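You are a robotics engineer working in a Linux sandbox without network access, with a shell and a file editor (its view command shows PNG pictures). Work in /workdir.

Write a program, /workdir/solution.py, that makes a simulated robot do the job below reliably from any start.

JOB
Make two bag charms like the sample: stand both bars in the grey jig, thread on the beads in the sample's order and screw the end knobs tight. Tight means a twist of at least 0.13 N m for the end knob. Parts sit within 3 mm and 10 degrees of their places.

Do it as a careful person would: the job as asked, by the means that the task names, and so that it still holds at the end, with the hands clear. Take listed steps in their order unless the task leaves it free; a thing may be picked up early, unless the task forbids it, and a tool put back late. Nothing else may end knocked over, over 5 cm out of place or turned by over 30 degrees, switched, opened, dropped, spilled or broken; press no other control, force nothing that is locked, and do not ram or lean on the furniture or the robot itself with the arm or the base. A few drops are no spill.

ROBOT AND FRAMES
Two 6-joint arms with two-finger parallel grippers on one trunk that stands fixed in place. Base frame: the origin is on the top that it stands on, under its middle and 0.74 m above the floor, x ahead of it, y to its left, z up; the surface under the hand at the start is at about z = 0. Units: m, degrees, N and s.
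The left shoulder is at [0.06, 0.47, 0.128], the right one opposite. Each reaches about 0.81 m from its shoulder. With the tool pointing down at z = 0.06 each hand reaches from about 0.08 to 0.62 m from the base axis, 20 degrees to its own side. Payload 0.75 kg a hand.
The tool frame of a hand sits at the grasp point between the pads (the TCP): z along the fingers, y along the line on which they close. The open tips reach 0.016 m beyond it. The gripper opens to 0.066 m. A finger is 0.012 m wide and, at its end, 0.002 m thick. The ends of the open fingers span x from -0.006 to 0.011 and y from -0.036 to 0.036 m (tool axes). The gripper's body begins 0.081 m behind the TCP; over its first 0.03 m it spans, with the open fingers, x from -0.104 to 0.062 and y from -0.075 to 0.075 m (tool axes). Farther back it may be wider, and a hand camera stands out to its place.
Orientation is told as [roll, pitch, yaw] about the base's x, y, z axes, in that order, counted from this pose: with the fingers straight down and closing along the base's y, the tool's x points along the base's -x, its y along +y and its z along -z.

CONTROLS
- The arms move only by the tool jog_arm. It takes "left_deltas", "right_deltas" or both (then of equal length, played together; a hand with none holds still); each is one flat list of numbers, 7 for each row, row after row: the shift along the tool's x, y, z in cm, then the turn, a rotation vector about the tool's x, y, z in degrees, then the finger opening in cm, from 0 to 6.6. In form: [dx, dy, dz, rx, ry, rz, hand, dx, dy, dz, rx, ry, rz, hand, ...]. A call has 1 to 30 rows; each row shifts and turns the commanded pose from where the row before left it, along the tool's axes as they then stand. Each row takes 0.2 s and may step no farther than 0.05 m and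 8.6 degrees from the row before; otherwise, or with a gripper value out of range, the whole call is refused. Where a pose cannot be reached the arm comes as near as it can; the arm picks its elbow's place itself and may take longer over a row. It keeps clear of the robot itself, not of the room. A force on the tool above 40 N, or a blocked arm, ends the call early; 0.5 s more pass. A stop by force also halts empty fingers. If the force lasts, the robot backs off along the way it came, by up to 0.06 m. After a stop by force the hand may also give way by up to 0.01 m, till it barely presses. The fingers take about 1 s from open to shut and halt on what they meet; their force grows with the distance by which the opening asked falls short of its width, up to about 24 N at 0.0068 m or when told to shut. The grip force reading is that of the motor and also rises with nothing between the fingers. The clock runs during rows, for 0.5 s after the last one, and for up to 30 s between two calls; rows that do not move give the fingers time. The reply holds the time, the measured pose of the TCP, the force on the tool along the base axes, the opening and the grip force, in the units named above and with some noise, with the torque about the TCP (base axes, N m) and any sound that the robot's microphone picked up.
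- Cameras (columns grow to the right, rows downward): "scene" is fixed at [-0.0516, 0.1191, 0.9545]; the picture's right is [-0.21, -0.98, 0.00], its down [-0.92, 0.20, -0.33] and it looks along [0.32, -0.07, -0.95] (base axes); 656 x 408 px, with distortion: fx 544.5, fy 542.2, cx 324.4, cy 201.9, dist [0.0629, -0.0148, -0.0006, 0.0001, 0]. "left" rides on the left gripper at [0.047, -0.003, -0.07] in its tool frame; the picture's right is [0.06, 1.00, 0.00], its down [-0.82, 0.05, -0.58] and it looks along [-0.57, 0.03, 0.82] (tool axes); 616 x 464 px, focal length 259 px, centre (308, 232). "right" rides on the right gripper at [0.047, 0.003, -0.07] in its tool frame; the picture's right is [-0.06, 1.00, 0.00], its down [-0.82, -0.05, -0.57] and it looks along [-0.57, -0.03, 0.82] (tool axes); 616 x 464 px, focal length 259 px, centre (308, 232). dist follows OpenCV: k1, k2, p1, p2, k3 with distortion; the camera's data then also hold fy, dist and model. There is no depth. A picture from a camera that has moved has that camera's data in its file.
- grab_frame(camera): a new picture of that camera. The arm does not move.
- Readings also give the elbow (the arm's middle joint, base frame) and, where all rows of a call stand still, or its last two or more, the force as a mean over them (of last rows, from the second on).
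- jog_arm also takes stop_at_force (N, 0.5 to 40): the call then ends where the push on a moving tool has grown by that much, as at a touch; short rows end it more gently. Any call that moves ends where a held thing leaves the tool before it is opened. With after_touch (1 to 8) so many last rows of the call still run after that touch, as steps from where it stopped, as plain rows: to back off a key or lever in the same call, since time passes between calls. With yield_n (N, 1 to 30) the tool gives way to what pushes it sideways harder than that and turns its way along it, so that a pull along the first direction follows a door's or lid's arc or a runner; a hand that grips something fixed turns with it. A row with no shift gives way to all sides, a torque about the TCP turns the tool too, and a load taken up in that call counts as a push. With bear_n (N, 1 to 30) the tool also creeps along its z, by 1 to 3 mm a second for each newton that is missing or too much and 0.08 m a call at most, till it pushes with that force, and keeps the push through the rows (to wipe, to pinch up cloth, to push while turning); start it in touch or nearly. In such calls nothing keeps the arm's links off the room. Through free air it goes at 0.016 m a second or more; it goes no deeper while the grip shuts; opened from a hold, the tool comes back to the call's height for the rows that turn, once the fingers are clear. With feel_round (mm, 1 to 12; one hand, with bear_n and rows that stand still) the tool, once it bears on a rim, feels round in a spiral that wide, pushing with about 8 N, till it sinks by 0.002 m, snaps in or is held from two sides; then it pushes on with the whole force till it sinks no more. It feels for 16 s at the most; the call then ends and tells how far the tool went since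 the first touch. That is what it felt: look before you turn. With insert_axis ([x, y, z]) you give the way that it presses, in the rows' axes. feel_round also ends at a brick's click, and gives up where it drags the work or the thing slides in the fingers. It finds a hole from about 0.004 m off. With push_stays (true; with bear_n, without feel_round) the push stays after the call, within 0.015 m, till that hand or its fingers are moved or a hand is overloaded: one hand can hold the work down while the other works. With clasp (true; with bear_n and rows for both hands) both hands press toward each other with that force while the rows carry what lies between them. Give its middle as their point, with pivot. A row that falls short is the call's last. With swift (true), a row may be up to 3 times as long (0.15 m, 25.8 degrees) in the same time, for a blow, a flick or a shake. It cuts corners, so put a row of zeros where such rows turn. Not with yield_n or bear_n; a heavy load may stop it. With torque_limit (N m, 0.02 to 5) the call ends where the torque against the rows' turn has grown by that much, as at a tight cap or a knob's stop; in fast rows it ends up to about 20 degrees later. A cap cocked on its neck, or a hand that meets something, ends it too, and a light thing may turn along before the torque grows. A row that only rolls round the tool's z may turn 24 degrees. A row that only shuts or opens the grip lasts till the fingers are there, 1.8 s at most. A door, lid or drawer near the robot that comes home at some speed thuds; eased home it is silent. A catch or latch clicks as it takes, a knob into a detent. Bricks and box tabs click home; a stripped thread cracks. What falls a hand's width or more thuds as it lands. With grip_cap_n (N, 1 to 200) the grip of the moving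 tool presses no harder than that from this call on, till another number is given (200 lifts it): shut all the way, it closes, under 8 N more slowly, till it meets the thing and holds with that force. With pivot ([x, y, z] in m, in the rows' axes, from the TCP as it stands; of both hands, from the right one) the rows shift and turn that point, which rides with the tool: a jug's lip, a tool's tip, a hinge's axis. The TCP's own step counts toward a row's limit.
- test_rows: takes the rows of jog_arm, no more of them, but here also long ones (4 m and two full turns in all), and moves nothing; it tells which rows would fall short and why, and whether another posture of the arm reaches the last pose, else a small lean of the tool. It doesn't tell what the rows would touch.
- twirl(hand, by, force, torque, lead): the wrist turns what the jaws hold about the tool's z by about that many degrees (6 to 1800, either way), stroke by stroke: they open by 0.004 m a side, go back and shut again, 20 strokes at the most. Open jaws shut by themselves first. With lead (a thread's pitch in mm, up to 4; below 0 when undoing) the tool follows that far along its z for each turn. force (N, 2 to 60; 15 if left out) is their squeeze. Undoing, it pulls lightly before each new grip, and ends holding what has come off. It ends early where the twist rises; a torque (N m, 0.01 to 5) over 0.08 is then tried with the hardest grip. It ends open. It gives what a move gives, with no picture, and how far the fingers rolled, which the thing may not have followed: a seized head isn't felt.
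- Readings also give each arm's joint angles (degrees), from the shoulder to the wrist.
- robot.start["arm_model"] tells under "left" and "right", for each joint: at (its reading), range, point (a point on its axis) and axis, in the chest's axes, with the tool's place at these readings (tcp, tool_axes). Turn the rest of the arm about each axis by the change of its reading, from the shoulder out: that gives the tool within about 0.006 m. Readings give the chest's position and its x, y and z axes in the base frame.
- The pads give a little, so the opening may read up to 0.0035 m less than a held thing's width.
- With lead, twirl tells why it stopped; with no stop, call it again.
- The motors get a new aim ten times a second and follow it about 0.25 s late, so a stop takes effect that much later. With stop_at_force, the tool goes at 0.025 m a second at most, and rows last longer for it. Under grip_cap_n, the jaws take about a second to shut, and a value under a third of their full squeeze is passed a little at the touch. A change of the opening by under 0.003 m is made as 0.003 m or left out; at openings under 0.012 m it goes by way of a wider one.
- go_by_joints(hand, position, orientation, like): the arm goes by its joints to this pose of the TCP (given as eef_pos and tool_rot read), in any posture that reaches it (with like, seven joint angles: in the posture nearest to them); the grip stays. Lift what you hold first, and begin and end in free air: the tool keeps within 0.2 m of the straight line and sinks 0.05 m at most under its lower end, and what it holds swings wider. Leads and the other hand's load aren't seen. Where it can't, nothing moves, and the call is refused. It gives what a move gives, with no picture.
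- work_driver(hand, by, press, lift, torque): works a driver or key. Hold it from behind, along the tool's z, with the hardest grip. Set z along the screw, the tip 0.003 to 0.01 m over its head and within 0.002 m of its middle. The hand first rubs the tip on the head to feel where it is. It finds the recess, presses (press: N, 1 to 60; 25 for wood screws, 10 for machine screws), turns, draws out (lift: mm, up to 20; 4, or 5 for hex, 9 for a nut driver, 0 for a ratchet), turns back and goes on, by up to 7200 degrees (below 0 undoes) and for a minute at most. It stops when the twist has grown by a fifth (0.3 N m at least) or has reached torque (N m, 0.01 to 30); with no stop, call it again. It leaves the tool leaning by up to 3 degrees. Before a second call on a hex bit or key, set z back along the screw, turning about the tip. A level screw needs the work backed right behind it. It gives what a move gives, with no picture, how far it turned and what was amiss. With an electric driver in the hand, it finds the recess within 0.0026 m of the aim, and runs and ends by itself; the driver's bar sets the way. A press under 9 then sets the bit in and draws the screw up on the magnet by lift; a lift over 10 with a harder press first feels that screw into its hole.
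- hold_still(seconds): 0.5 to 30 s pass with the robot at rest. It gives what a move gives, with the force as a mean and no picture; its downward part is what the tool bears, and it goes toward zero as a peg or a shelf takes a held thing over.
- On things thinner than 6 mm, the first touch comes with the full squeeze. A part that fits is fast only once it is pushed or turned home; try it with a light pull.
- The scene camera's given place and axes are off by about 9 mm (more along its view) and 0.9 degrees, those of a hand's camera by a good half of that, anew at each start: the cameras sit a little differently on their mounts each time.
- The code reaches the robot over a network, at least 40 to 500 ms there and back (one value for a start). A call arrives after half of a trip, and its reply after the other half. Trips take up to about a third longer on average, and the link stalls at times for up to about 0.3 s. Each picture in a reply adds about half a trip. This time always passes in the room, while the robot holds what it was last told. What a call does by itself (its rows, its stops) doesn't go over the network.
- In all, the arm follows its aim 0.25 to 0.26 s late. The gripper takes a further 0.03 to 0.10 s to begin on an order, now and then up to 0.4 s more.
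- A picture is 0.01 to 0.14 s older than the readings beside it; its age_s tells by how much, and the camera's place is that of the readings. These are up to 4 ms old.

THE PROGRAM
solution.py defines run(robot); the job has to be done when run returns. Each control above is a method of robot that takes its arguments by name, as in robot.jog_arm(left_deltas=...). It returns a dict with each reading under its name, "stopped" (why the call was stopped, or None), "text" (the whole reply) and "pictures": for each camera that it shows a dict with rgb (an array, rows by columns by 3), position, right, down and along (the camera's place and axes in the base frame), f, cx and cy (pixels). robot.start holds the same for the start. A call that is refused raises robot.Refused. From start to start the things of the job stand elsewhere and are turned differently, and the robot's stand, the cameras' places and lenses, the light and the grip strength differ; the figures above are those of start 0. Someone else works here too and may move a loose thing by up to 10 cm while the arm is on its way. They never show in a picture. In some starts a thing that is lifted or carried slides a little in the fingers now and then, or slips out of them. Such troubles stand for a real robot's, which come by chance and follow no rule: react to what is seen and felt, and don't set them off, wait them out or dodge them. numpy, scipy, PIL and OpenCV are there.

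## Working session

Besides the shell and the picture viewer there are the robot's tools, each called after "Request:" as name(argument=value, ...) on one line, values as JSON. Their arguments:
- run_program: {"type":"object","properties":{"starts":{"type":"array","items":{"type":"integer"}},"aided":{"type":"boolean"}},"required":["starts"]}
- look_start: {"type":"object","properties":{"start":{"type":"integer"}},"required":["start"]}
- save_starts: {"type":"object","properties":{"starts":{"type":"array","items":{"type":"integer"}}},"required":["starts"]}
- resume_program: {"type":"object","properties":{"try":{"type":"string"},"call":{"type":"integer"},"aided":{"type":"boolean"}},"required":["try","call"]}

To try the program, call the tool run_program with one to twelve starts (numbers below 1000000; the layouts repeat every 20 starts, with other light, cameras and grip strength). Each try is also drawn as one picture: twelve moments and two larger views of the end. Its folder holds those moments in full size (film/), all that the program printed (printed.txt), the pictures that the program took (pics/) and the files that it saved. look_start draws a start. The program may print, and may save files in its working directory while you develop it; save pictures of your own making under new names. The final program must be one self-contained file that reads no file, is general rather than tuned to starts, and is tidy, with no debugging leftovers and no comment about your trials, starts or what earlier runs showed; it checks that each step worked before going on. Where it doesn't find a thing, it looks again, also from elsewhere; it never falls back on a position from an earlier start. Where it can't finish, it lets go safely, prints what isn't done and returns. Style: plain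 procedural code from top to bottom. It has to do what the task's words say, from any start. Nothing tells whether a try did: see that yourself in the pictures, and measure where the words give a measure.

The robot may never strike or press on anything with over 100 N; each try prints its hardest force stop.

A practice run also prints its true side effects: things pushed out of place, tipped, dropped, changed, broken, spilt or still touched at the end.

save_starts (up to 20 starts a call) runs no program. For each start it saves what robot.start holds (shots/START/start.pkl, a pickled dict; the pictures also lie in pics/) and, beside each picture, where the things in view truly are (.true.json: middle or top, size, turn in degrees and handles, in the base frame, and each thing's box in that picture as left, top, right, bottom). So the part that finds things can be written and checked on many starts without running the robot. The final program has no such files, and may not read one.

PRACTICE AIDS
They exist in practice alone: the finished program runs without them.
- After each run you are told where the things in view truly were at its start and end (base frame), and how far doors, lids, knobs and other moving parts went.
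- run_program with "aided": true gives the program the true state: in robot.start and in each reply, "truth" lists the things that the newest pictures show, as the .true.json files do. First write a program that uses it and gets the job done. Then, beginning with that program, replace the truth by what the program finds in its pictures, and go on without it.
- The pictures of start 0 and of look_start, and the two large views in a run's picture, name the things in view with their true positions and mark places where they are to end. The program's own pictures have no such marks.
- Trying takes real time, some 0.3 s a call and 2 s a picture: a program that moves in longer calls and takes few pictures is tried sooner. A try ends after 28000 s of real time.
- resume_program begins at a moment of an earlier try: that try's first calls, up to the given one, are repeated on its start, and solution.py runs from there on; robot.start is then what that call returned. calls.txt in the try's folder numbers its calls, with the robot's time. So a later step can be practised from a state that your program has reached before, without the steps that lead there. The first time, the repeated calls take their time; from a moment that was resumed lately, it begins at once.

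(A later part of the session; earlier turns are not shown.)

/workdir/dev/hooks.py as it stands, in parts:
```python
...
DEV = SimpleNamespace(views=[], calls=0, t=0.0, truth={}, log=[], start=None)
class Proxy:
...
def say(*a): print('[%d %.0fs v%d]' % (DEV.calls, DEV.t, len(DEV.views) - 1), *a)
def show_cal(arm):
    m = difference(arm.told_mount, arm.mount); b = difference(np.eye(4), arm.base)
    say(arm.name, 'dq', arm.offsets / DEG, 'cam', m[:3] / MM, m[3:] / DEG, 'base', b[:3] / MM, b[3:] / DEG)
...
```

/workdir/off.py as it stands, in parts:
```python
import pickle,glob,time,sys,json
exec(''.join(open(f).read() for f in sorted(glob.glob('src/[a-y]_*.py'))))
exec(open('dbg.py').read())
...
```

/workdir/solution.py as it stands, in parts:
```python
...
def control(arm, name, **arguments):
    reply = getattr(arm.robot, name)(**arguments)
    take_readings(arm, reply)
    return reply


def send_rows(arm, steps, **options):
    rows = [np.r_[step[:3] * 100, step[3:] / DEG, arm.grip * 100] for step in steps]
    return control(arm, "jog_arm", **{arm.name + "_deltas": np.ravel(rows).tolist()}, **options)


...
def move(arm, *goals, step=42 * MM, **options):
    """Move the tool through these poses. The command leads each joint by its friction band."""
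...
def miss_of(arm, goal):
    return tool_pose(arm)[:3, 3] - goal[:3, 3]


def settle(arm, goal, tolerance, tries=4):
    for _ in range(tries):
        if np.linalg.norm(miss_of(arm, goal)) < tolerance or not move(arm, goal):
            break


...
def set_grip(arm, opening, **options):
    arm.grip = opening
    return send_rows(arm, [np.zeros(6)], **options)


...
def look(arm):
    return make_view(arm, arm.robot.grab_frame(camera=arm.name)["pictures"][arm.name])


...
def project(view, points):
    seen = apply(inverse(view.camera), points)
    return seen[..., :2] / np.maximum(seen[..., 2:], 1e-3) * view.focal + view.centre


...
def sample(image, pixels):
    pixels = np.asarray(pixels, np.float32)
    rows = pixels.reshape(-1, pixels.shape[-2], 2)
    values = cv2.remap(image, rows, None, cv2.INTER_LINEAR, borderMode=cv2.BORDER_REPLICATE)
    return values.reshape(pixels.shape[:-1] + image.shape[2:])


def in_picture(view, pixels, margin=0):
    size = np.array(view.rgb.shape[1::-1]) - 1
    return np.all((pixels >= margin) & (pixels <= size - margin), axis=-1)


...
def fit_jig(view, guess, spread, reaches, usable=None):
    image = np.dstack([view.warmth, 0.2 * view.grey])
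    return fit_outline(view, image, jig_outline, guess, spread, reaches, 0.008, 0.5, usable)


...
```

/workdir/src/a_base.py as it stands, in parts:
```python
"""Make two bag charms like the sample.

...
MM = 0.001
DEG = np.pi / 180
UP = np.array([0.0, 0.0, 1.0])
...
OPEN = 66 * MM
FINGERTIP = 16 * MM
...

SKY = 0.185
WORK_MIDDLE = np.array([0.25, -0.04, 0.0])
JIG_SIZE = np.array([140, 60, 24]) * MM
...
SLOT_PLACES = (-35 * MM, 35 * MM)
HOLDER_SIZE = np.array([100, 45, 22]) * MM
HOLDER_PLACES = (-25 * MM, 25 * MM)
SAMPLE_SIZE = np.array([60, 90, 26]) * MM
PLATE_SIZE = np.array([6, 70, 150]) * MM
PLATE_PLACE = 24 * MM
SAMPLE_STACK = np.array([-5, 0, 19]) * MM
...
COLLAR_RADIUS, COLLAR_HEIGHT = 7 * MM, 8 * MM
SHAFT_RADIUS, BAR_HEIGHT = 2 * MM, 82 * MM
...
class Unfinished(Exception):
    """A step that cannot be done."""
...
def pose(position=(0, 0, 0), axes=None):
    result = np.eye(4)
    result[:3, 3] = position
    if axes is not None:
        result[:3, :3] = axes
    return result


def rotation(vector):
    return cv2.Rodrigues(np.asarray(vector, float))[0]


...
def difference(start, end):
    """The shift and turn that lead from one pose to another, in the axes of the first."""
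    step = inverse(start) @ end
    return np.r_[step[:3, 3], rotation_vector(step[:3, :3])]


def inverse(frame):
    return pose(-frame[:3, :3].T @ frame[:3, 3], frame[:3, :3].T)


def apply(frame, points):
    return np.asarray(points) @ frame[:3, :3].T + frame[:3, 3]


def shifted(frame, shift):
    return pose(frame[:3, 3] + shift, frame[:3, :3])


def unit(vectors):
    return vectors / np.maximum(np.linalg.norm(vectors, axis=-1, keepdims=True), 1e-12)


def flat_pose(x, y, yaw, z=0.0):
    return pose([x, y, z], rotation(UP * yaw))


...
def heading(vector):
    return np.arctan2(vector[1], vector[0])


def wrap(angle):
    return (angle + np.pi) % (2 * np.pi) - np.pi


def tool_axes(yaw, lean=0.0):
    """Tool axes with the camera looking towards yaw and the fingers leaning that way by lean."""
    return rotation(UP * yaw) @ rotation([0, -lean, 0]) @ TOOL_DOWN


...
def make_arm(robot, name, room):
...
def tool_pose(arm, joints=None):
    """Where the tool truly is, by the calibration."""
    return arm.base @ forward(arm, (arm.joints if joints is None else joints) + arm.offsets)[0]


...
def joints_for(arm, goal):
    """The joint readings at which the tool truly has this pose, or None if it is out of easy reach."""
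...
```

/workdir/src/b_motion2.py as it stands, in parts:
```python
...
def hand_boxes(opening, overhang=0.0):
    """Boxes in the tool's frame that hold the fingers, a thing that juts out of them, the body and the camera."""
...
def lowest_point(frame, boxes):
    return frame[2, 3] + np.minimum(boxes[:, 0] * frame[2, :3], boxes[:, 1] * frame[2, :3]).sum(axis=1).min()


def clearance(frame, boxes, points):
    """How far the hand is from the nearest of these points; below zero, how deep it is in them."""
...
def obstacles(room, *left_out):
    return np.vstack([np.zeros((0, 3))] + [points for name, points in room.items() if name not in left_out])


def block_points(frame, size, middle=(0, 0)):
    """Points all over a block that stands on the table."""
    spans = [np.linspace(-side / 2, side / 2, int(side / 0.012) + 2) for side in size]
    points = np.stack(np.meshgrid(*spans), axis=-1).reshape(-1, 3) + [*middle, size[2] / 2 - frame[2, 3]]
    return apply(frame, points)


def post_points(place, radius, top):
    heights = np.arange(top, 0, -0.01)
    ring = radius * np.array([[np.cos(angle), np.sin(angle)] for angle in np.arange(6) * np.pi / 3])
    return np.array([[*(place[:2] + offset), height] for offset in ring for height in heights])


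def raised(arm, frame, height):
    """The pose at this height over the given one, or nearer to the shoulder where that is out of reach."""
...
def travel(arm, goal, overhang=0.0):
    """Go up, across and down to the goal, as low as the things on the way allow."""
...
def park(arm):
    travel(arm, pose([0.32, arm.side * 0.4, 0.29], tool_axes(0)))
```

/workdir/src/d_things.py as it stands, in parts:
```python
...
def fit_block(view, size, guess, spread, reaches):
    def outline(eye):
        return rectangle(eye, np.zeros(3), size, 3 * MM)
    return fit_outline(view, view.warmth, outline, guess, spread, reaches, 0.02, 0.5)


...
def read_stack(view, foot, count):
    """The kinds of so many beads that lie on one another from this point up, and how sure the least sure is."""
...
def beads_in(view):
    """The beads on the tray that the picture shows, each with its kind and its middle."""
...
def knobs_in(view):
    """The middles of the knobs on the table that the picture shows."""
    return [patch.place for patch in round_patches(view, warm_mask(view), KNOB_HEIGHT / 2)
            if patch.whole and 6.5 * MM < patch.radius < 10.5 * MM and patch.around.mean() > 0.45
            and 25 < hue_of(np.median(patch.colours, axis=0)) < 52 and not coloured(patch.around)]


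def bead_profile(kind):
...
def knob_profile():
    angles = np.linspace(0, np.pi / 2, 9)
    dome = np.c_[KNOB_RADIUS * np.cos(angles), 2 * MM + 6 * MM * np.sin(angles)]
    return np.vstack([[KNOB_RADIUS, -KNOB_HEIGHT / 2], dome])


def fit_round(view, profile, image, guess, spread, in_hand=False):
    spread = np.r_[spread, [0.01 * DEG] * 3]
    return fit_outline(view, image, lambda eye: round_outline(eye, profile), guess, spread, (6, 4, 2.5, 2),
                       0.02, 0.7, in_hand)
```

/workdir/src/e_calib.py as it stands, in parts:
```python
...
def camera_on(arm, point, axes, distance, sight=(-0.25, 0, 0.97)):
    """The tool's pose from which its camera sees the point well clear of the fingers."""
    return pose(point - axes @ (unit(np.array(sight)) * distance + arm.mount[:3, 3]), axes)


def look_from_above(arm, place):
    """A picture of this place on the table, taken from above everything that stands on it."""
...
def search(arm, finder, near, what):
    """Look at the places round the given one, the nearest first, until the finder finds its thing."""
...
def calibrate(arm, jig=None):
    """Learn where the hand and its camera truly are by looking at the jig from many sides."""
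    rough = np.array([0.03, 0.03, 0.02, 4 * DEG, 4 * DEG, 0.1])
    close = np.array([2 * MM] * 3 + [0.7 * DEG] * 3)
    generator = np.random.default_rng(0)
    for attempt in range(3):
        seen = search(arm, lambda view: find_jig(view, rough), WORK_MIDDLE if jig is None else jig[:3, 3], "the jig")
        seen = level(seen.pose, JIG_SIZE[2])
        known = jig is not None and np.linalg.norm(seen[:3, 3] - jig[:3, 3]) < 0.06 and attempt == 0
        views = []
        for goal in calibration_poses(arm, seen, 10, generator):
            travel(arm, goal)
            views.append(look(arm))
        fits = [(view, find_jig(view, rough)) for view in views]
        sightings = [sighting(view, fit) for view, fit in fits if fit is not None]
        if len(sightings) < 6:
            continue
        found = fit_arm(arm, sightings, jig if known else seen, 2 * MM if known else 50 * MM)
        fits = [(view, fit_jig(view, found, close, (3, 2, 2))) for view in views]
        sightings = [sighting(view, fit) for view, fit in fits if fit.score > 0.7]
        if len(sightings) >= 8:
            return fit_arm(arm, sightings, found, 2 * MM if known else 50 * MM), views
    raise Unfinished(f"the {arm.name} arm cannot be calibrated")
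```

```bash
cd /workdir; sed -i 's/25 < hue_of(np.median(patch.colours, axis=0)) < 52/28 < hue_of(np.median(patch.colours, axis=0)) < 43.5/; s/6.5 \* MM < patch.radius < 10.5/6 * MM < patch.radius < 10.5/' src/d_things.py
cat >> src/b_motion2.py <<'E'


def choose(arm, options, opening, *left_out):
    """The option whose poses are all in reach and that costs least, counting tight places and a stretched arm."""
    boxes, points = hand_boxes(opening), obstacles(arm.room, *left_out)
    best, least = None, np.inf
    for option in sorted(options, key=lambda option: option.cost):
        if option.cost > least:
            break
        room = min(min(clearance(frame, boxes, points), lowest_point(frame, boxes[-3:]) - 8 * MM)
                   for frame in option.poses)
        cost = option.cost + (max(0.0, 14 * MM - room) / (6 * MM)) ** 2
        if room > 0 and cost < least:
            joints = [joints_for(arm, frame) for frame in option.poses]
            if all(angles is not None for angles in joints):
                cost += max(0.0, 32 * DEG - min(angles[2] for angles in joints)) / (15 * DEG)
                if cost < least:
                    best, least = option, cost
                    best.room = room  # dev
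    if best is not None: say('  chose cost %.2f room %.0f' % (least, best.room / MM), {k: round(v / DEG) for k, v in vars(best).items() if k in ('yaw', 'lean')})  # dev
    return best


def yaws_from(arm, place, step=15 * DEG):
    """All headings for the hand over this place, each with its turn away from straight outward."""
    outward = heading(place - arm.points[1])
    return [(outward + turn, abs(turn)) for turn in np.arange(-165 * DEG, 166 * DEG, step)]
E
cat > src/g_job.py <<'E'


# ---------------------------------------------------------------- what stands where

def update_room(job):
    """Put everything that the hands must keep clear of into the room."""
    room = job.room
    room.clear()
    room["fixed"] = job.fixed
    room["sample"] = np.vstack([block_points(job.sample, SAMPLE_SIZE),
                                block_points(job.sample, PLATE_SIZE, (PLATE_PLACE, 0)),
                                post_points(apply(job.sample, SAMPLE_STACK), 10 * MM, 0.126)])
    room["jig"] = block_points(job.jig, JIG_SIZE)
    room["holder"] = block_points(job.holder, HOLDER_SIZE)
    for k in range(2):
        if job.in_holder[k]:
            room["waiting", k] = post_points(holder_slot(job, k)[:3, 3], 2 * MM, HOLDER_SIZE[2] + BAR_HEIGHT)
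        if job.charms[k].standing:
            room["charm", k] = post_points(jig_slot(job, k)[:3, 3], 9 * MM, JIG_SIZE[2] + BAR_HEIGHT + 5 * MM)
    for thing in job.loose:
        room[id(thing)] = post_points(thing.place, 8 * MM, thing.place[2] + 8 * MM)


def holder_slot(job, k):
    return job.holder @ pose([HOLDER_PLACES[k], 0, 0])


def jig_slot(job, k):
    return job.jig @ pose([SLOT_PLACES[k], 0, 0])


def other_woodwork(views, known):
    """Points in the air that lie on wood in every picture that shows them, apart from the known things."""
    spans = np.arange(-0.05, 0.62, 0.012), np.arange(-0.56, 0.1, 0.012), np.arange(0.03, 0.175, 0.02)
    points = np.stack(np.meshgrid(*spans), axis=-1).reshape(-1, 3)
    wooden, bare = np.zeros(len(points)), np.zeros(len(points))
    for view in views:
        pixels = project(view, points)
        sight = unit(points - view.camera[:3, 3])
        shown = in_picture(view, pixels) & (sight[:, 2] < -0.45) & (sight @ view.camera[:3, 2] > 0)
        columns, rows = np.round(pixels[shown]).astype(int).T
        wood = cv2.dilate(np.uint8(view.warmth > 0.12), np.ones((5, 5), np.uint8))[rows, columns]
        wooden[shown] += view.free[rows, columns] * wood
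        bare[shown] += view.free[rows, columns] * (1 - wood)
    points = points[(wooden >= 2) & (bare <= 0.2 * wooden)]
    return points[np.linalg.norm(points[:, None, :2] - np.array(known)[:, :2], axis=2).min(axis=1) > 0.085]


def read_sample(job):
    """Look at the sample from the front and name its beads from the bottom up."""
    arm = job.right
    foot = apply(job.sample, SAMPLE_STACK)
    arm.grip = OPEN
    for side in (0, 25 * DEG, -25 * DEG, 45 * DEG, -45 * DEG):
        options = []
        for lean in np.radians([0, 10, 20, 30]):
            for slant in np.radians([45, 52, 60]):
                for distance in (0.15, 0.18, 0.22):
                    axes = tool_axes(heading(job.sample[:3, 0]) + side, lean)
                    sight = [-np.sin(slant - lean), 0, np.cos(slant - lean)]
                    options.append(SimpleNamespace(poses=[camera_on(arm, foot + UP * 0.03, axes, distance, sight)],
                                                   cost=abs(slant - 55 * DEG) * 3 + distance * 10 - lean))
        option = choose(arm, options, OPEN + 0.02)
        if option is None:
            continue
        travel(arm, option.poses[0])
        view = look(arm)
        spread = np.array([3 * MM, 3 * MM, 1 * MM, 0.3 * DEG, 0.3 * DEG, 2 * DEG])
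        foot = apply(fit_block(view, SAMPLE_SIZE, job.sample, spread, (5, 3, 2)).pose, SAMPLE_STACK)
        order, sure = max((read_stack(view, foot + UP * rise * MM, BEADS_ON_A_BAR) for rise in (0, -1.5, 1.5, -3, 3)),
                          key=lambda reading: reading[1])
        say('sample', order, sure)  # dev
        if sure > 0.7:
            return order
    raise Unfinished("the beads of the sample cannot be made out")


def survey(job):
    """Calibrate the right arm, and find the things that stand up from the table."""
    arm = job.right
    job.jig, views = calibrate(arm)
    show_cal(arm)  # dev

    def remembering(finder):
        def find(view):
            views.append(view)
            return finder(view)
        return find

    def first_seen(finder, place):
        seen = [frame for frame in map(finder, views) if frame is not None]
        return seen[-1][:3, 3] if seen else np.array(place)

    job.holder = search(arm, remembering(find_holder), first_seen(find_holder, [0.25, -0.17, 0]), "the bar holder")
    job.sample = search(arm, remembering(find_sample), first_seen(find_sample, [0.42, -0.05, 0]), "the sample")
    views += [look_from_above(arm, np.array([x, -0.3])) for x in (0.36, 0.18)]
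    wood = other_woodwork(views, [job.holder[:3, 3], job.sample[:3, 3]])
    job.fixed = np.vstack([wood, post_points(np.zeros(3), 0.03, 0.5), post_points(np.zeros(3), 0.055, 0.08)])
    pickle.dump(wood, open('wood.pk', 'wb'))  # dev
    for view in views:
        for place in knobs_in(view):
            if place[1] < 0.1 and all(np.linalg.norm(place - thing.place) > 0.02 for thing in job.loose):
                job.loose.append(SimpleNamespace(kind="knob", place=place))
    say('knobs', [t.place / MM for t in job.loose], 'wood', len(wood))  # dev
    update_room(job)
    arm.room_floor = 0.02


# ---------------------------------------------------------------- standing the bars

def refit_jig(job, view):
    fit = fit_jig(view, job.jig, np.array([4 * MM, 4 * MM, 1 * MM, 0.3 * DEG, 0.3 * DEG, 2 * DEG]), (8, 5, 3, 2, 2))
    say('  jig %.2f n%d' % (fit.score, fit.shown.sum()), difference(job.jig, fit.pose) * ([1000] * 3 + [57.3] * 3))  # dev
    job.jig = fit.pose


def lower(arm, goal_at, heights):
    for height in heights:
        move(arm, goal_at(height))


def stand_bar(job):
    arm = job.right
    options = []
    for k in np.flatnonzero(job.in_holder):
        for turn in (0, np.pi):
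            for cost, height in ((0, 27 * MM), (1.5, 40 * MM), (2, 55 * MM)):
                grasp = holder_slot(job, k) @ pose([0, 0, height], tool_axes(turn))
                off = abs(wrap(heading(-grasp[:3, 0]) - heading(grasp[:3, 3] - arm.points[1])))
                options.append(SimpleNamespace(cost=cost + 0.2 * off, poses=[grasp], k=k, turn=turn, height=height))
    picks = [choose(arm, [o for o in options if o.k == k], 24 * MM, ("waiting", k), "holder") for k in np.flatnonzero(job.in_holder)]
    pick = min((p for p in picks if p is not None), key=lambda p: p.cost)

    def over_bar(rise):
        return holder_slot(job, pick.k) @ pose([0, 0, pick.height + rise], tool_axes(pick.turn))

    arm.grip = 24 * MM
    travel(arm, over_bar(115 * MM - pick.height))
    spread = np.array([4 * MM, 4 * MM, 1 * MM, 0.3 * DEG, 0.3 * DEG, 5 * DEG])
    fit = fit_block(look(arm), HOLDER_SIZE, job.holder, spread, (8, 5, 3, 2))
    say('holder %.2f' % fit.score, difference(job.holder, fit.pose) * ([1000] * 3 + [57.3] * 3))  # dev
    job.holder = fit.pose
    lower(arm, over_bar, (20 * MM, 6 * MM, 0))
    settle(arm, over_bar(0), 1.2 * MM)
    rep(arm, over_bar(0), 'bar grasp')  # dev
    set_grip(arm, 0)
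    held = inverse(tool_pose(arm)) @ holder_slot(job, pick.k)
    held[1, 3] = 0
    job.in_holder[pick.k] = False
    update_room(job)
    lower(arm, over_bar, (8 * MM, 20 * MM, 60 * MM))
    look(arm)

    options = []
    for k in range(2):
        for turn in (0, np.pi):
            if not job.charms[k].standing:
                goal = jig_slot(job, k) @ flat_pose(0, 0, turn) @ inverse(held)
                off = abs(wrap(heading(-goal[:3, 0]) - heading(goal[:3, 3] - arm.points[1])))
                farther = np.linalg.norm(goal[:3, 3] - arm.points[1])
                options.append(SimpleNamespace(cost=0.2 * off - 3 * farther + 3, poses=[goal, shifted(goal, UP * 0.06)], k=k, turn=turn))
    put = choose(arm, options, 24 * MM, "jig")

    def over_slot(rise):
        return jig_slot(job, put.k) @ flat_pose(0, 0, put.turn, rise) @ inverse(held)

    travel(arm, over_slot(60 * MM), 30 * MM)
    refit_jig(job, look(arm))
    lower(arm, over_slot, (35 * MM, 26 * MM))
    refit_jig(job, look(arm))
    for rise in (22, 19, 17, 14, 11):
        move(arm, over_slot(rise * MM))
        rep(arm, over_slot(rise * MM), ' in %d' % rise)  # dev
    if miss_of(arm, over_slot(0))[2] > 13.5 * MM:
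        send_rows(arm, [np.zeros(6)] * 3, bear_n=4, feel_round=3)
        arm.lead = np.zeros(6)
    else:
        lower(arm, over_slot, (5 * MM, 0))
    rep(arm, over_slot(0), 'bar in')  # dev
    set_grip(arm, 24 * MM)
    job.charms[put.k].standing = True
    move(arm, over_slot(10 * MM), raised(arm, over_slot(0), 0.135))
    update_room(job)


# ---------------------------------------------------------------- beads and knobs

def tip_of(job, k):
    return apply(jig_slot(job, k), [0, 0, BAR_HEIGHT])


def shape_of(kind):
    return knob_profile() if kind == "knob" else bead_profile(kind)


def threading_plan(job, arm, k, leans):
    tip = tip_of(job, k)
    options = []
    for lean in leans:
        for yaw, off in yaws_from(arm, tip):
            axes = tool_axes(yaw, lean)
            poses = [pose(tip + UP * rise - axes[:, 2] * 10 * MM, axes) for rise in (25 * MM, -18 * MM)]
            options.append(SimpleNamespace(cost=lean * 2 + off * 0.3, poses=poses, yaw=yaw, lean=lean))
    return choose(arm, options, 30 * MM, ("charm", k), "jig")


def pick_up(job, arm, thing, lean):
    profile = shape_of(thing.kind)
    radius, half = profile.max(axis=0)
    opening = 2 * radius + 14 * MM

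    def grasp(axes, rise=0.0):
        depth = FINGERTIP - (half - 1.2 * MM - 6 * MM * np.sin(lean)) / np.cos(lean)
        return pose(thing.place - axes[:, 2] * depth + UP * rise, axes)

    options = [SimpleNamespace(cost=0.3 * off, yaw=yaw, poses=[grasp(tool_axes(yaw, lean), rise) for rise in (0, 0.04)])
               for yaw, off in yaws_from(arm, thing.place)]
    axes = tool_axes(choose(arm, options, opening, id(thing)).yaw, lean)
    arm.grip = opening
    travel(arm, grasp(axes, 45 * MM))
    for rises in ((14 * MM,), (4 * MM, 0)):
        view = look(arm)
        fit = fit_round(view, profile, view.rgb, pose(thing.place), [4 * MM, 4 * MM, 0.5 * MM])
        say('  ', thing.kind, 'fit %.2f' % fit.score, (fit.pose[:3, 3] - thing.place) / MM, truth_of(view, thing))  # dev
        thing.place = fit.pose[:3, 3]
        lower(arm, lambda rise: grasp(axes, rise), rises)
    settle(arm, grasp(axes), 1.2 * MM, 2)
    rep(arm, grasp(axes), ' grasp')  # dev
    look(arm)  # dev
    set_grip(arm, 0)
    held = inverse(tool_pose(arm)) @ pose(thing.place)
    held[1, 3] = 0
    job.loose = [other for other in job.loose if other is not thing]
    update_room(job)
    move(arm, grasp(axes, 35 * MM))
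    return measure_held(look(arm), thing.kind, held)


def measure_held(view, kind, held):
    guess = pose(apply(view.tool, held[:3, 3]), rotation(UP * heading(view.tool[:3, 1])))
    fit = fit_round(view, shape_of(kind), view.rgb, guess, [0.5 * MM, 2 * MM, 1 * MM], True)
    moved = pose(apply(inverse(view.tool), fit.pose[:3, 3]), held[:3, :3])
    say('  held %.2f w %.1f' % (fit.score, view.grip / MM), held[:3, 3] / MM, (moved[:3, 3] - held[:3, 3]) / MM)  # dev
    return moved


def bring_over_tip(job, arm, k, plan, kind, held):
    axes = tool_axes(plan.yaw, plan.lean)
    half = shape_of(kind)[:, 1].max()

    def over_tip(rise):
        return pose(tip_of(job, k) + UP * (half + rise) - axes @ held[:3, 3], axes)

    back = -rotation(UP * plan.yaw)[:, 0] * (0.025 + 0.05 * np.sin(plan.lean))
    travel(arm, shifted(over_tip(16 * MM), back), 5 * MM)
    view = look(arm)
    refit_jig(job, view)
    held = measure_held(view, kind, held)
    move(arm, over_tip(12 * MM))
    return over_tip


def thread_bead(job, k, kind):
    arm = job.left
    plan = threading_plan(job, arm, k, np.radians([0, 10, 20, 30, 38]))
    bead = next(thing for thing in job.loose if thing.kind == kind)
    held = pick_up(job, arm, bead, plan.lean)
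    over_tip = bring_over_tip(job, arm, k, plan, kind, held)
    for rise in (6, 2, -3, -10, -20):
        move(arm, over_tip(rise * MM))
        rep(arm, over_tip(rise * MM), ' thread %d' % rise)  # dev
        if rise in (2, -20): look(arm)  # dev
    set_grip(arm, arm.width + 14 * MM)
    job.charms[k].beads.append(kind)
    move(arm, over_tip(20 * MM))
    view = look(arm)
    say('stack', read_stack(view, apply(jig_slot(job, k), [0, 0, COLLAR_HEIGHT]), len(job.charms[k].beads)))  # dev


def screw_knob(job, k):
    arm = job.right
    plan = threading_plan(job, arm, k, [0.0])
    knob = next(thing for thing in job.loose if thing.kind == "knob")
    held = pick_up(job, arm, knob, 0.0)
    over_tip = bring_over_tip(job, arm, k, plan, "knob", held)
    for rise in (6, 3, 1, -1, -3, -5):
        move(arm, over_tip(rise * MM))
        rep(arm, over_tip(rise * MM), ' knob %d' % rise)  # dev
        if miss_of(arm, over_tip(rise * MM))[2] > 2.5 * MM and rise < 0:
            break
    look(arm)  # dev
    for _ in range(3):
        reply = control(arm, "twirl", hand=arm.name, by=1080, force=15, torque=0.17, lead=1.0)
        say('TWIRL', extra(reply)); rep(arm, over_tip(0), ' after')  # dev
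        refit_jig(job, look(arm))  # dev
        if reply["stopped"]:
            break
    arm.lead = np.zeros(6)
    set_grip(arm, 30 * MM)
    move(arm, shifted(tool_pose(arm), UP * 0.03))
    look(arm)  # dev


# ---------------------------------------------------------------- the job

def make_charms(job):
    park(job.left)
    survey(job)
    order = read_sample(job)
    for _ in range(2):
        stand_bar(job)
    park(job.right)
    job.jig, views = calibrate(job.left, job.jig)
    show_cal(job.left)  # dev
    job.left.room_floor = 0.02
    seen = [bead.place for view in views for bead in beads_in(view) if bead.place[1] > 0.03]
    view = look_from_above(job.left, np.median(seen, axis=0) if len(seen) > 5 else np.array([0.28, 0.2]))
    view = look_from_above(job.left, np.mean([bead.place for bead in beads_in(view)], axis=0))
    job.loose += beads_in(view)
    say([(t.kind, *np.round(t.place[:2] / MM)) for t in job.loose])  # dev
    update_room(job)
    for k in range(2):
        for kind in order:
            thread_bead(job, k, kind)
    park(job.left)
    for k in range(2):
        screw_knob(job, k)
    park(job.right)


def run(robot):
    robot = Proxy(robot)  # dev
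    job = SimpleNamespace(room={}, loose=[], in_holder=[True, True])
    job.left, job.right = make_arm(robot, "left", job.room), make_arm(robot, "right", job.room)
    job.charms = [SimpleNamespace(standing=False, beads=[], closed=False) for _ in range(2)]
    try:
        make_charms(job)
    except Unfinished as trouble:
        print("Not finished:", trouble)
    say('end')  # dev
E
sed -i 's/^SKY = 0.185/BEADS_ON_A_BAR = 5\nSKY = 0.185/' src/a_base.py
sed -i 's/2 \* MM if known else 50 \* MM/0.3 * MM if known else 50 * MM/g' src/e_calib.py
cat >> dev/hooks.py <<'E'
def rep(arm, goal, tag):
    t = tool_pose(arm); d = goal[:3,:3].T @ miss_of(arm, goal); m = miss_of(arm, goal); y = goal[:3, 1]; x = np.cross(y, UP)
    say(tag, 'miss out/side/up', np.array([m @ x, m @ y, m[2]]) / MM, 'rot', (difference(goal, t)[3:] / DEG).round(1), 'Fz', arm.force[2], 'w %.1f' % (arm.width / MM))
def extra(reply):
    return ' | '.join(l for l in reply['text'].split('\n') if not l.startswith(('left_', 'right_', 'chest', 'time_s')))
def truth_of(view, thing):
    T = DEV.reply.get('truth') or []
    T = [t for t in T if thing.kind in t['name']]
    if not T: return ''
    t = min(T, key=lambda t: np.linalg.norm(np.array(t['centre']) - thing.place))
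    return 'true %s tilt %s' % (t['centre'], t['tilt'])
E
cat > build.sh <<'E'
#!/bin/bash
# build.sh final | build.sh [dev files...]
if [ "$1" = final ]; then cat src/[a-y]_*.py | grep -v '# dev$' > solution.py
else cat src/[a-y]_*.py dev/hooks.py "$@" > solution.py; fi
python -c "import ast;ast.parse(open('solution.py').read())"
E
sed -i "s|^exec(''.join(open(f).read() for f in sorted(glob.glob('src/\[a-y\]_\*.py'))))|exec(''.join(l for f in sorted(glob.glob('src/[a-y]_*.py')) for l in open(f) if not l.rstrip().endswith('# dev')))|" off.py; head -3 off.py; ./build.sh
```

```text
import pickle,glob,time,sys,json
exec(''.join(l for f in sorted(glob.glob('src/[a-y]_*.py')) for l in open(f) if not l.rstrip().endswith('# dev')))
exec(open('dbg.py').read())
```

Request:
run_program(starts=[0,3], aided=true)

```text
start 0: the program crashed; ended at 95 s after 57 calls; force stops 0; side effects: none; picture: runs/011_start0/film.png
truly, at the start (base frame, m): beading jig middle [0.217, -0.044, 0.012], turned 161.0 degrees; charm bar middle [0.18, -0.156, 0.055], turned -86.0 degrees; teal bead middle [0.38, 0.209, 0.011], turned 89.0 degrees; white bead middle [0.379, 0.123, 0.009], turned 89.0 degrees; pink bead middle [0.288, 0.21, 0.012], turned 89.0 degrees; yellow bead middle [0.287, 0.124, 0.009], turned 89.0 degrees; blue bead middle [0.288, 0.167, 0.011], turned 89.0 degrees; charm bar middle [0.184, -0.206, 0.055], turned -86.0 degrees; teal bead middle [0.335, 0.253, 0.011], turned 89.0 degrees; white bead middle [0.334, 0.167, 0.009], turned 89.0 degrees; pink bead middle [0.333, 0.124, 0.012], turned 89.0 degrees; yellow bead middle [0.289, 0.253, 0.009], turned 89.0 degrees; blue bead middle [0.38, 0.166, 0.011], turned 89.0 degrees; end knob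 middle [0.334, -0.214, 0.008], turned 105.0 degrees; end knob middle [0.401, -0.242, 0.008], turned 149.0 degrees; red bead middle [0.334, 0.21, 0.012], turned 89.0 degrees
truly, at the end (base frame, m): beading jig middle [0.217, -0.044, 0.012], turned 161.0 degrees; charm bar middle [0.25, -0.055, 0.057], turned 161.0 degrees; teal bead middle [0.38, 0.209, 0.011], turned 89.0 degrees; white bead middle [0.379, 0.123, 0.009], turned 89.0 degrees; pink bead middle [0.288, 0.21, 0.012], turned 89.0 degrees; yellow bead middle [0.287, 0.124, 0.009], turned 89.0 degrees; blue bead middle [0.288, 0.167, 0.011], turned 89.0 degrees; charm bar middle [0.183, -0.207, 0.055], turned -85.0 degrees; teal bead middle [0.335, 0.253, 0.011], turned 89.0 degrees; white bead middle [0.334, 0.167, 0.009], turned 89.0 degrees; pink bead middle [0.333, 0.124, 0.012], turned 89.0 degrees; yellow bead middle [0.289, 0.253, 0.009], turned 89.0 degrees; blue bead middle [0.38, 0.166, 0.011], turned 89.0 degrees; bar holder middle [0.18, -0.182, 0.011], turned -85.0 degrees; sample charm middle [0.431, -0.127, 0.075], turned -122.0 degrees; bead tray middle [0.334, 0.188, 0.006], turned -91.0 degrees
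[23 42s v10] right dq [-0.06 -0.23  0.51  1.99 -0.9  -0.88] cam [-0.84 -3.14  2.99] [ 0.12  0.04 -0.06] base [ 0.02 -0.01  0.39] [-0.23 -0.22 -0.  ]
[31 57s v14] knobs [array([ 332.07, -211.18,    8.  ]), array([ 398.96, -236.84,    8.  ])] wood 563
[31 57s v14]   chose cost 1.13 room 18 {}
[33 62s v15] sample ['yellow', 'teal', 'white', 'pink', 'yellow'] 0.7333333333333333
[33 62s v15]   chose cost 1.59 room 16 {}
[35 68s v16] holder 0.97 [-0.41  0.01  0.47 -0.    0.05  0.04]
[38 72s v16] bar grasp miss out/side/up [-0.13  0.01 -0.5 ] rot [ 0.1 -0.3  0.1] Fz 4.5 w 24.2
[43 76s v17]   chose cost 1.91 room 71 {}
[45 82s v18]   jig 0.79 n84 [ 0.17 -0.05 -0.91 -0.    0.04 -0.05]
[48 84s v19]   jig 0.78 n69 [-0.9   0.17  0.59 -0.03  0.01  0.09]
[49 86s v19]  in 22 miss out/side/up [-1.28 -0.43 -1.31] rot [ 0.2  0.4 -0.4] Fz 3.5 w 2.6
[50 87s v19]  in 19 miss out/side/up [1.05 0.54 0.28] rot [-0.2 -0.   0.2] Fz 4.2 w 2.6
[51 88s v19]  in 17 miss out/side/up [ 1.16 -0.08  1.07] rot [-0.2 -0.1  0.1] Fz 4.4 w 2.6
[52 89s v19]  in 14 miss out/side/up [-0.31  0.54  1.37] rot [-0.2 -0.1 -0.1] Fz 4.5 w 2.6
[53 90s v19]  in 11 miss out/side/up [-0.38  0.17  1.07] rot [ 0.  -0.1 -0.1] Fz 3.0 w 2.6
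[55 92s v19] bar in miss out/side/up [-0.53  0.76  0.77] rot [-0.5  0.3 -0.2] Fz 8.0 w 2.6
Traceback (most recent call last):
  File "solution.py", line 1230, in run
    make_charms(job)
    ~~~~~~~~~~~^^^^^
  File "solution.py", line 1204, in make_charms
    stand_bar(job)
    ~~~~~~~~~^^^^^
  File "solution.py", line 1025, in stand_bar
    pick = min((p for p in picks if p is not None), key=lambda p: p.cost)
ValueError: min() iterable argument is empty

start 3: the program crashed; ended at 55 s after 36 calls; force stops 0; side effects: none; picture: runs/011_start3/film.png
truly, at the start (base frame, m): beading jig middle [0.248, -0.03, 0.012], turned -56.0 degrees; charm bar middle [0.226, -0.153, 0.055], turned -96.0 degrees; teal bead middle [0.279, 0.228, 0.011], turned 88.0 degrees; white bead middle [0.277, 0.142, 0.009], turned 88.0 degrees; pink bead middle [0.187, 0.23, 0.012], turned 88.0 degrees; yellow bead middle [0.185, 0.144, 0.009], turned 88.0 degrees; blue bead middle [0.186, 0.187, 0.011], turned 88.0 degrees; charm bar middle [0.221, -0.203, 0.055], turned -96.0 degrees; teal bead middle [0.234, 0.272, 0.011], turned 88.0 degrees; white bead middle [0.232, 0.186, 0.009], turned 88.0 degrees; pink bead middle [0.231, 0.143, 0.012], turned 88.0 degrees; yellow bead middle [0.188, 0.273, 0.009], turned 88.0 degrees; blue bead middle [0.278, 0.185, 0.011], turned 88.0 degrees; end knob middle [0.368, -0.206, 0.008], turned 91.0 degrees; end knob middle [0.255, -0.311, 0.008], turned -125.0 degrees; sample charm middle [0.477, -0.057, 0.075], turned -87.0 degrees
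truly, at the end (base frame, m): beading jig middle [0.248, -0.03, 0.012], turned -56.0 degrees; charm bar middle [0.226, -0.153, 0.055], turned -96.0 degrees; teal bead middle [0.279, 0.228, 0.011], turned 88.0 degrees; white bead middle [0.277, 0.142, 0.009], turned 88.0 degrees; pink bead middle [0.187, 0.23, 0.012], turned 88.0 degrees; yellow bead middle [0.185, 0.144, 0.009], turned 88.0 degrees; blue bead middle [0.186, 0.187, 0.011], turned 88.0 degrees; charm bar middle [0.221, -0.203, 0.055], turned -96.0 degrees; teal bead middle [0.234, 0.272, 0.011], turned 88.0 degrees; white bead middle [0.232, 0.186, 0.009], turned 88.0 degrees; pink bead middle [0.231, 0.143, 0.012], turned 88.0 degrees; yellow bead middle [0.188, 0.273, 0.009], turned 88.0 degrees; blue bead middle [0.278, 0.185, 0.011], turned 88.0 degrees; end knob middle [0.368, -0.206, 0.008], turned 91.0 degrees; end knob middle [0.255, -0.311, 0.008], turned -125.0 degrees; rack peg middle [0.225, -0.365, 0.039], turned 90.0 degrees
[23 37s v10] right dq [-0.08  0.79  0.26  1.66  0.05 -1.23] cam [-1.99  3.33 -5.59] [ 0.07 -0.   -0.11] base [ 0.01 -0.01  0.69] [ 0.08 -0.74 -0.  ]
[35 54s v16] knobs [array([ 251.27, -306.61,    8.  ]), array([ 361.78, -202.33,    8.  ])] wood 393
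[35 54s v16]   chose cost 1.22 room 12 {}
Traceback (most recent call last):
  File "solution.py", line 1230, in run
    make_charms(job)
    ~~~~~~~~~~~^^^^^
  File "solution.py", line 1202, in make_charms
    order = read_sample(job)
  File "solution.py", line 959, in read_sample
    travel(arm, option.poses[0])
    ~~~~~~^^^^^^^^^^^^^^^^^^^^^^
  File "solution.py", line 377, in travel
    if not move(arm, *stops, goal):
           ~~~~^^^^^^^^^^^^^^^^^^^
  File "solution.py", line 278, in move
    return send_aims(arm, aims, lead, **options)
  File "solution.py", line 241, in send_aims
    if send_rows(arm, steps[first:first + 30], **options)["stopped"]:
       ~~~~~~~~~^^^^^^^^^^^^^^^^^^^^^^^^^^^^^^^^^^^^^^^^^
  File "solution.py", line 232, in send_rows
    return control(arm, "jog_arm", **{arm.name + "_deltas": np.ravel(rows).tolist()}, **options)
  File "solution.py", line 225, in control
    reply = getattr(arm.robot, name)(**arguments)
  File "solution.py", line 1244, in call
    reply = getattr(s.r, name)(**kw); DEV.calls += 1
Refused: row 15 steps farther than a row can; nothing moved
```

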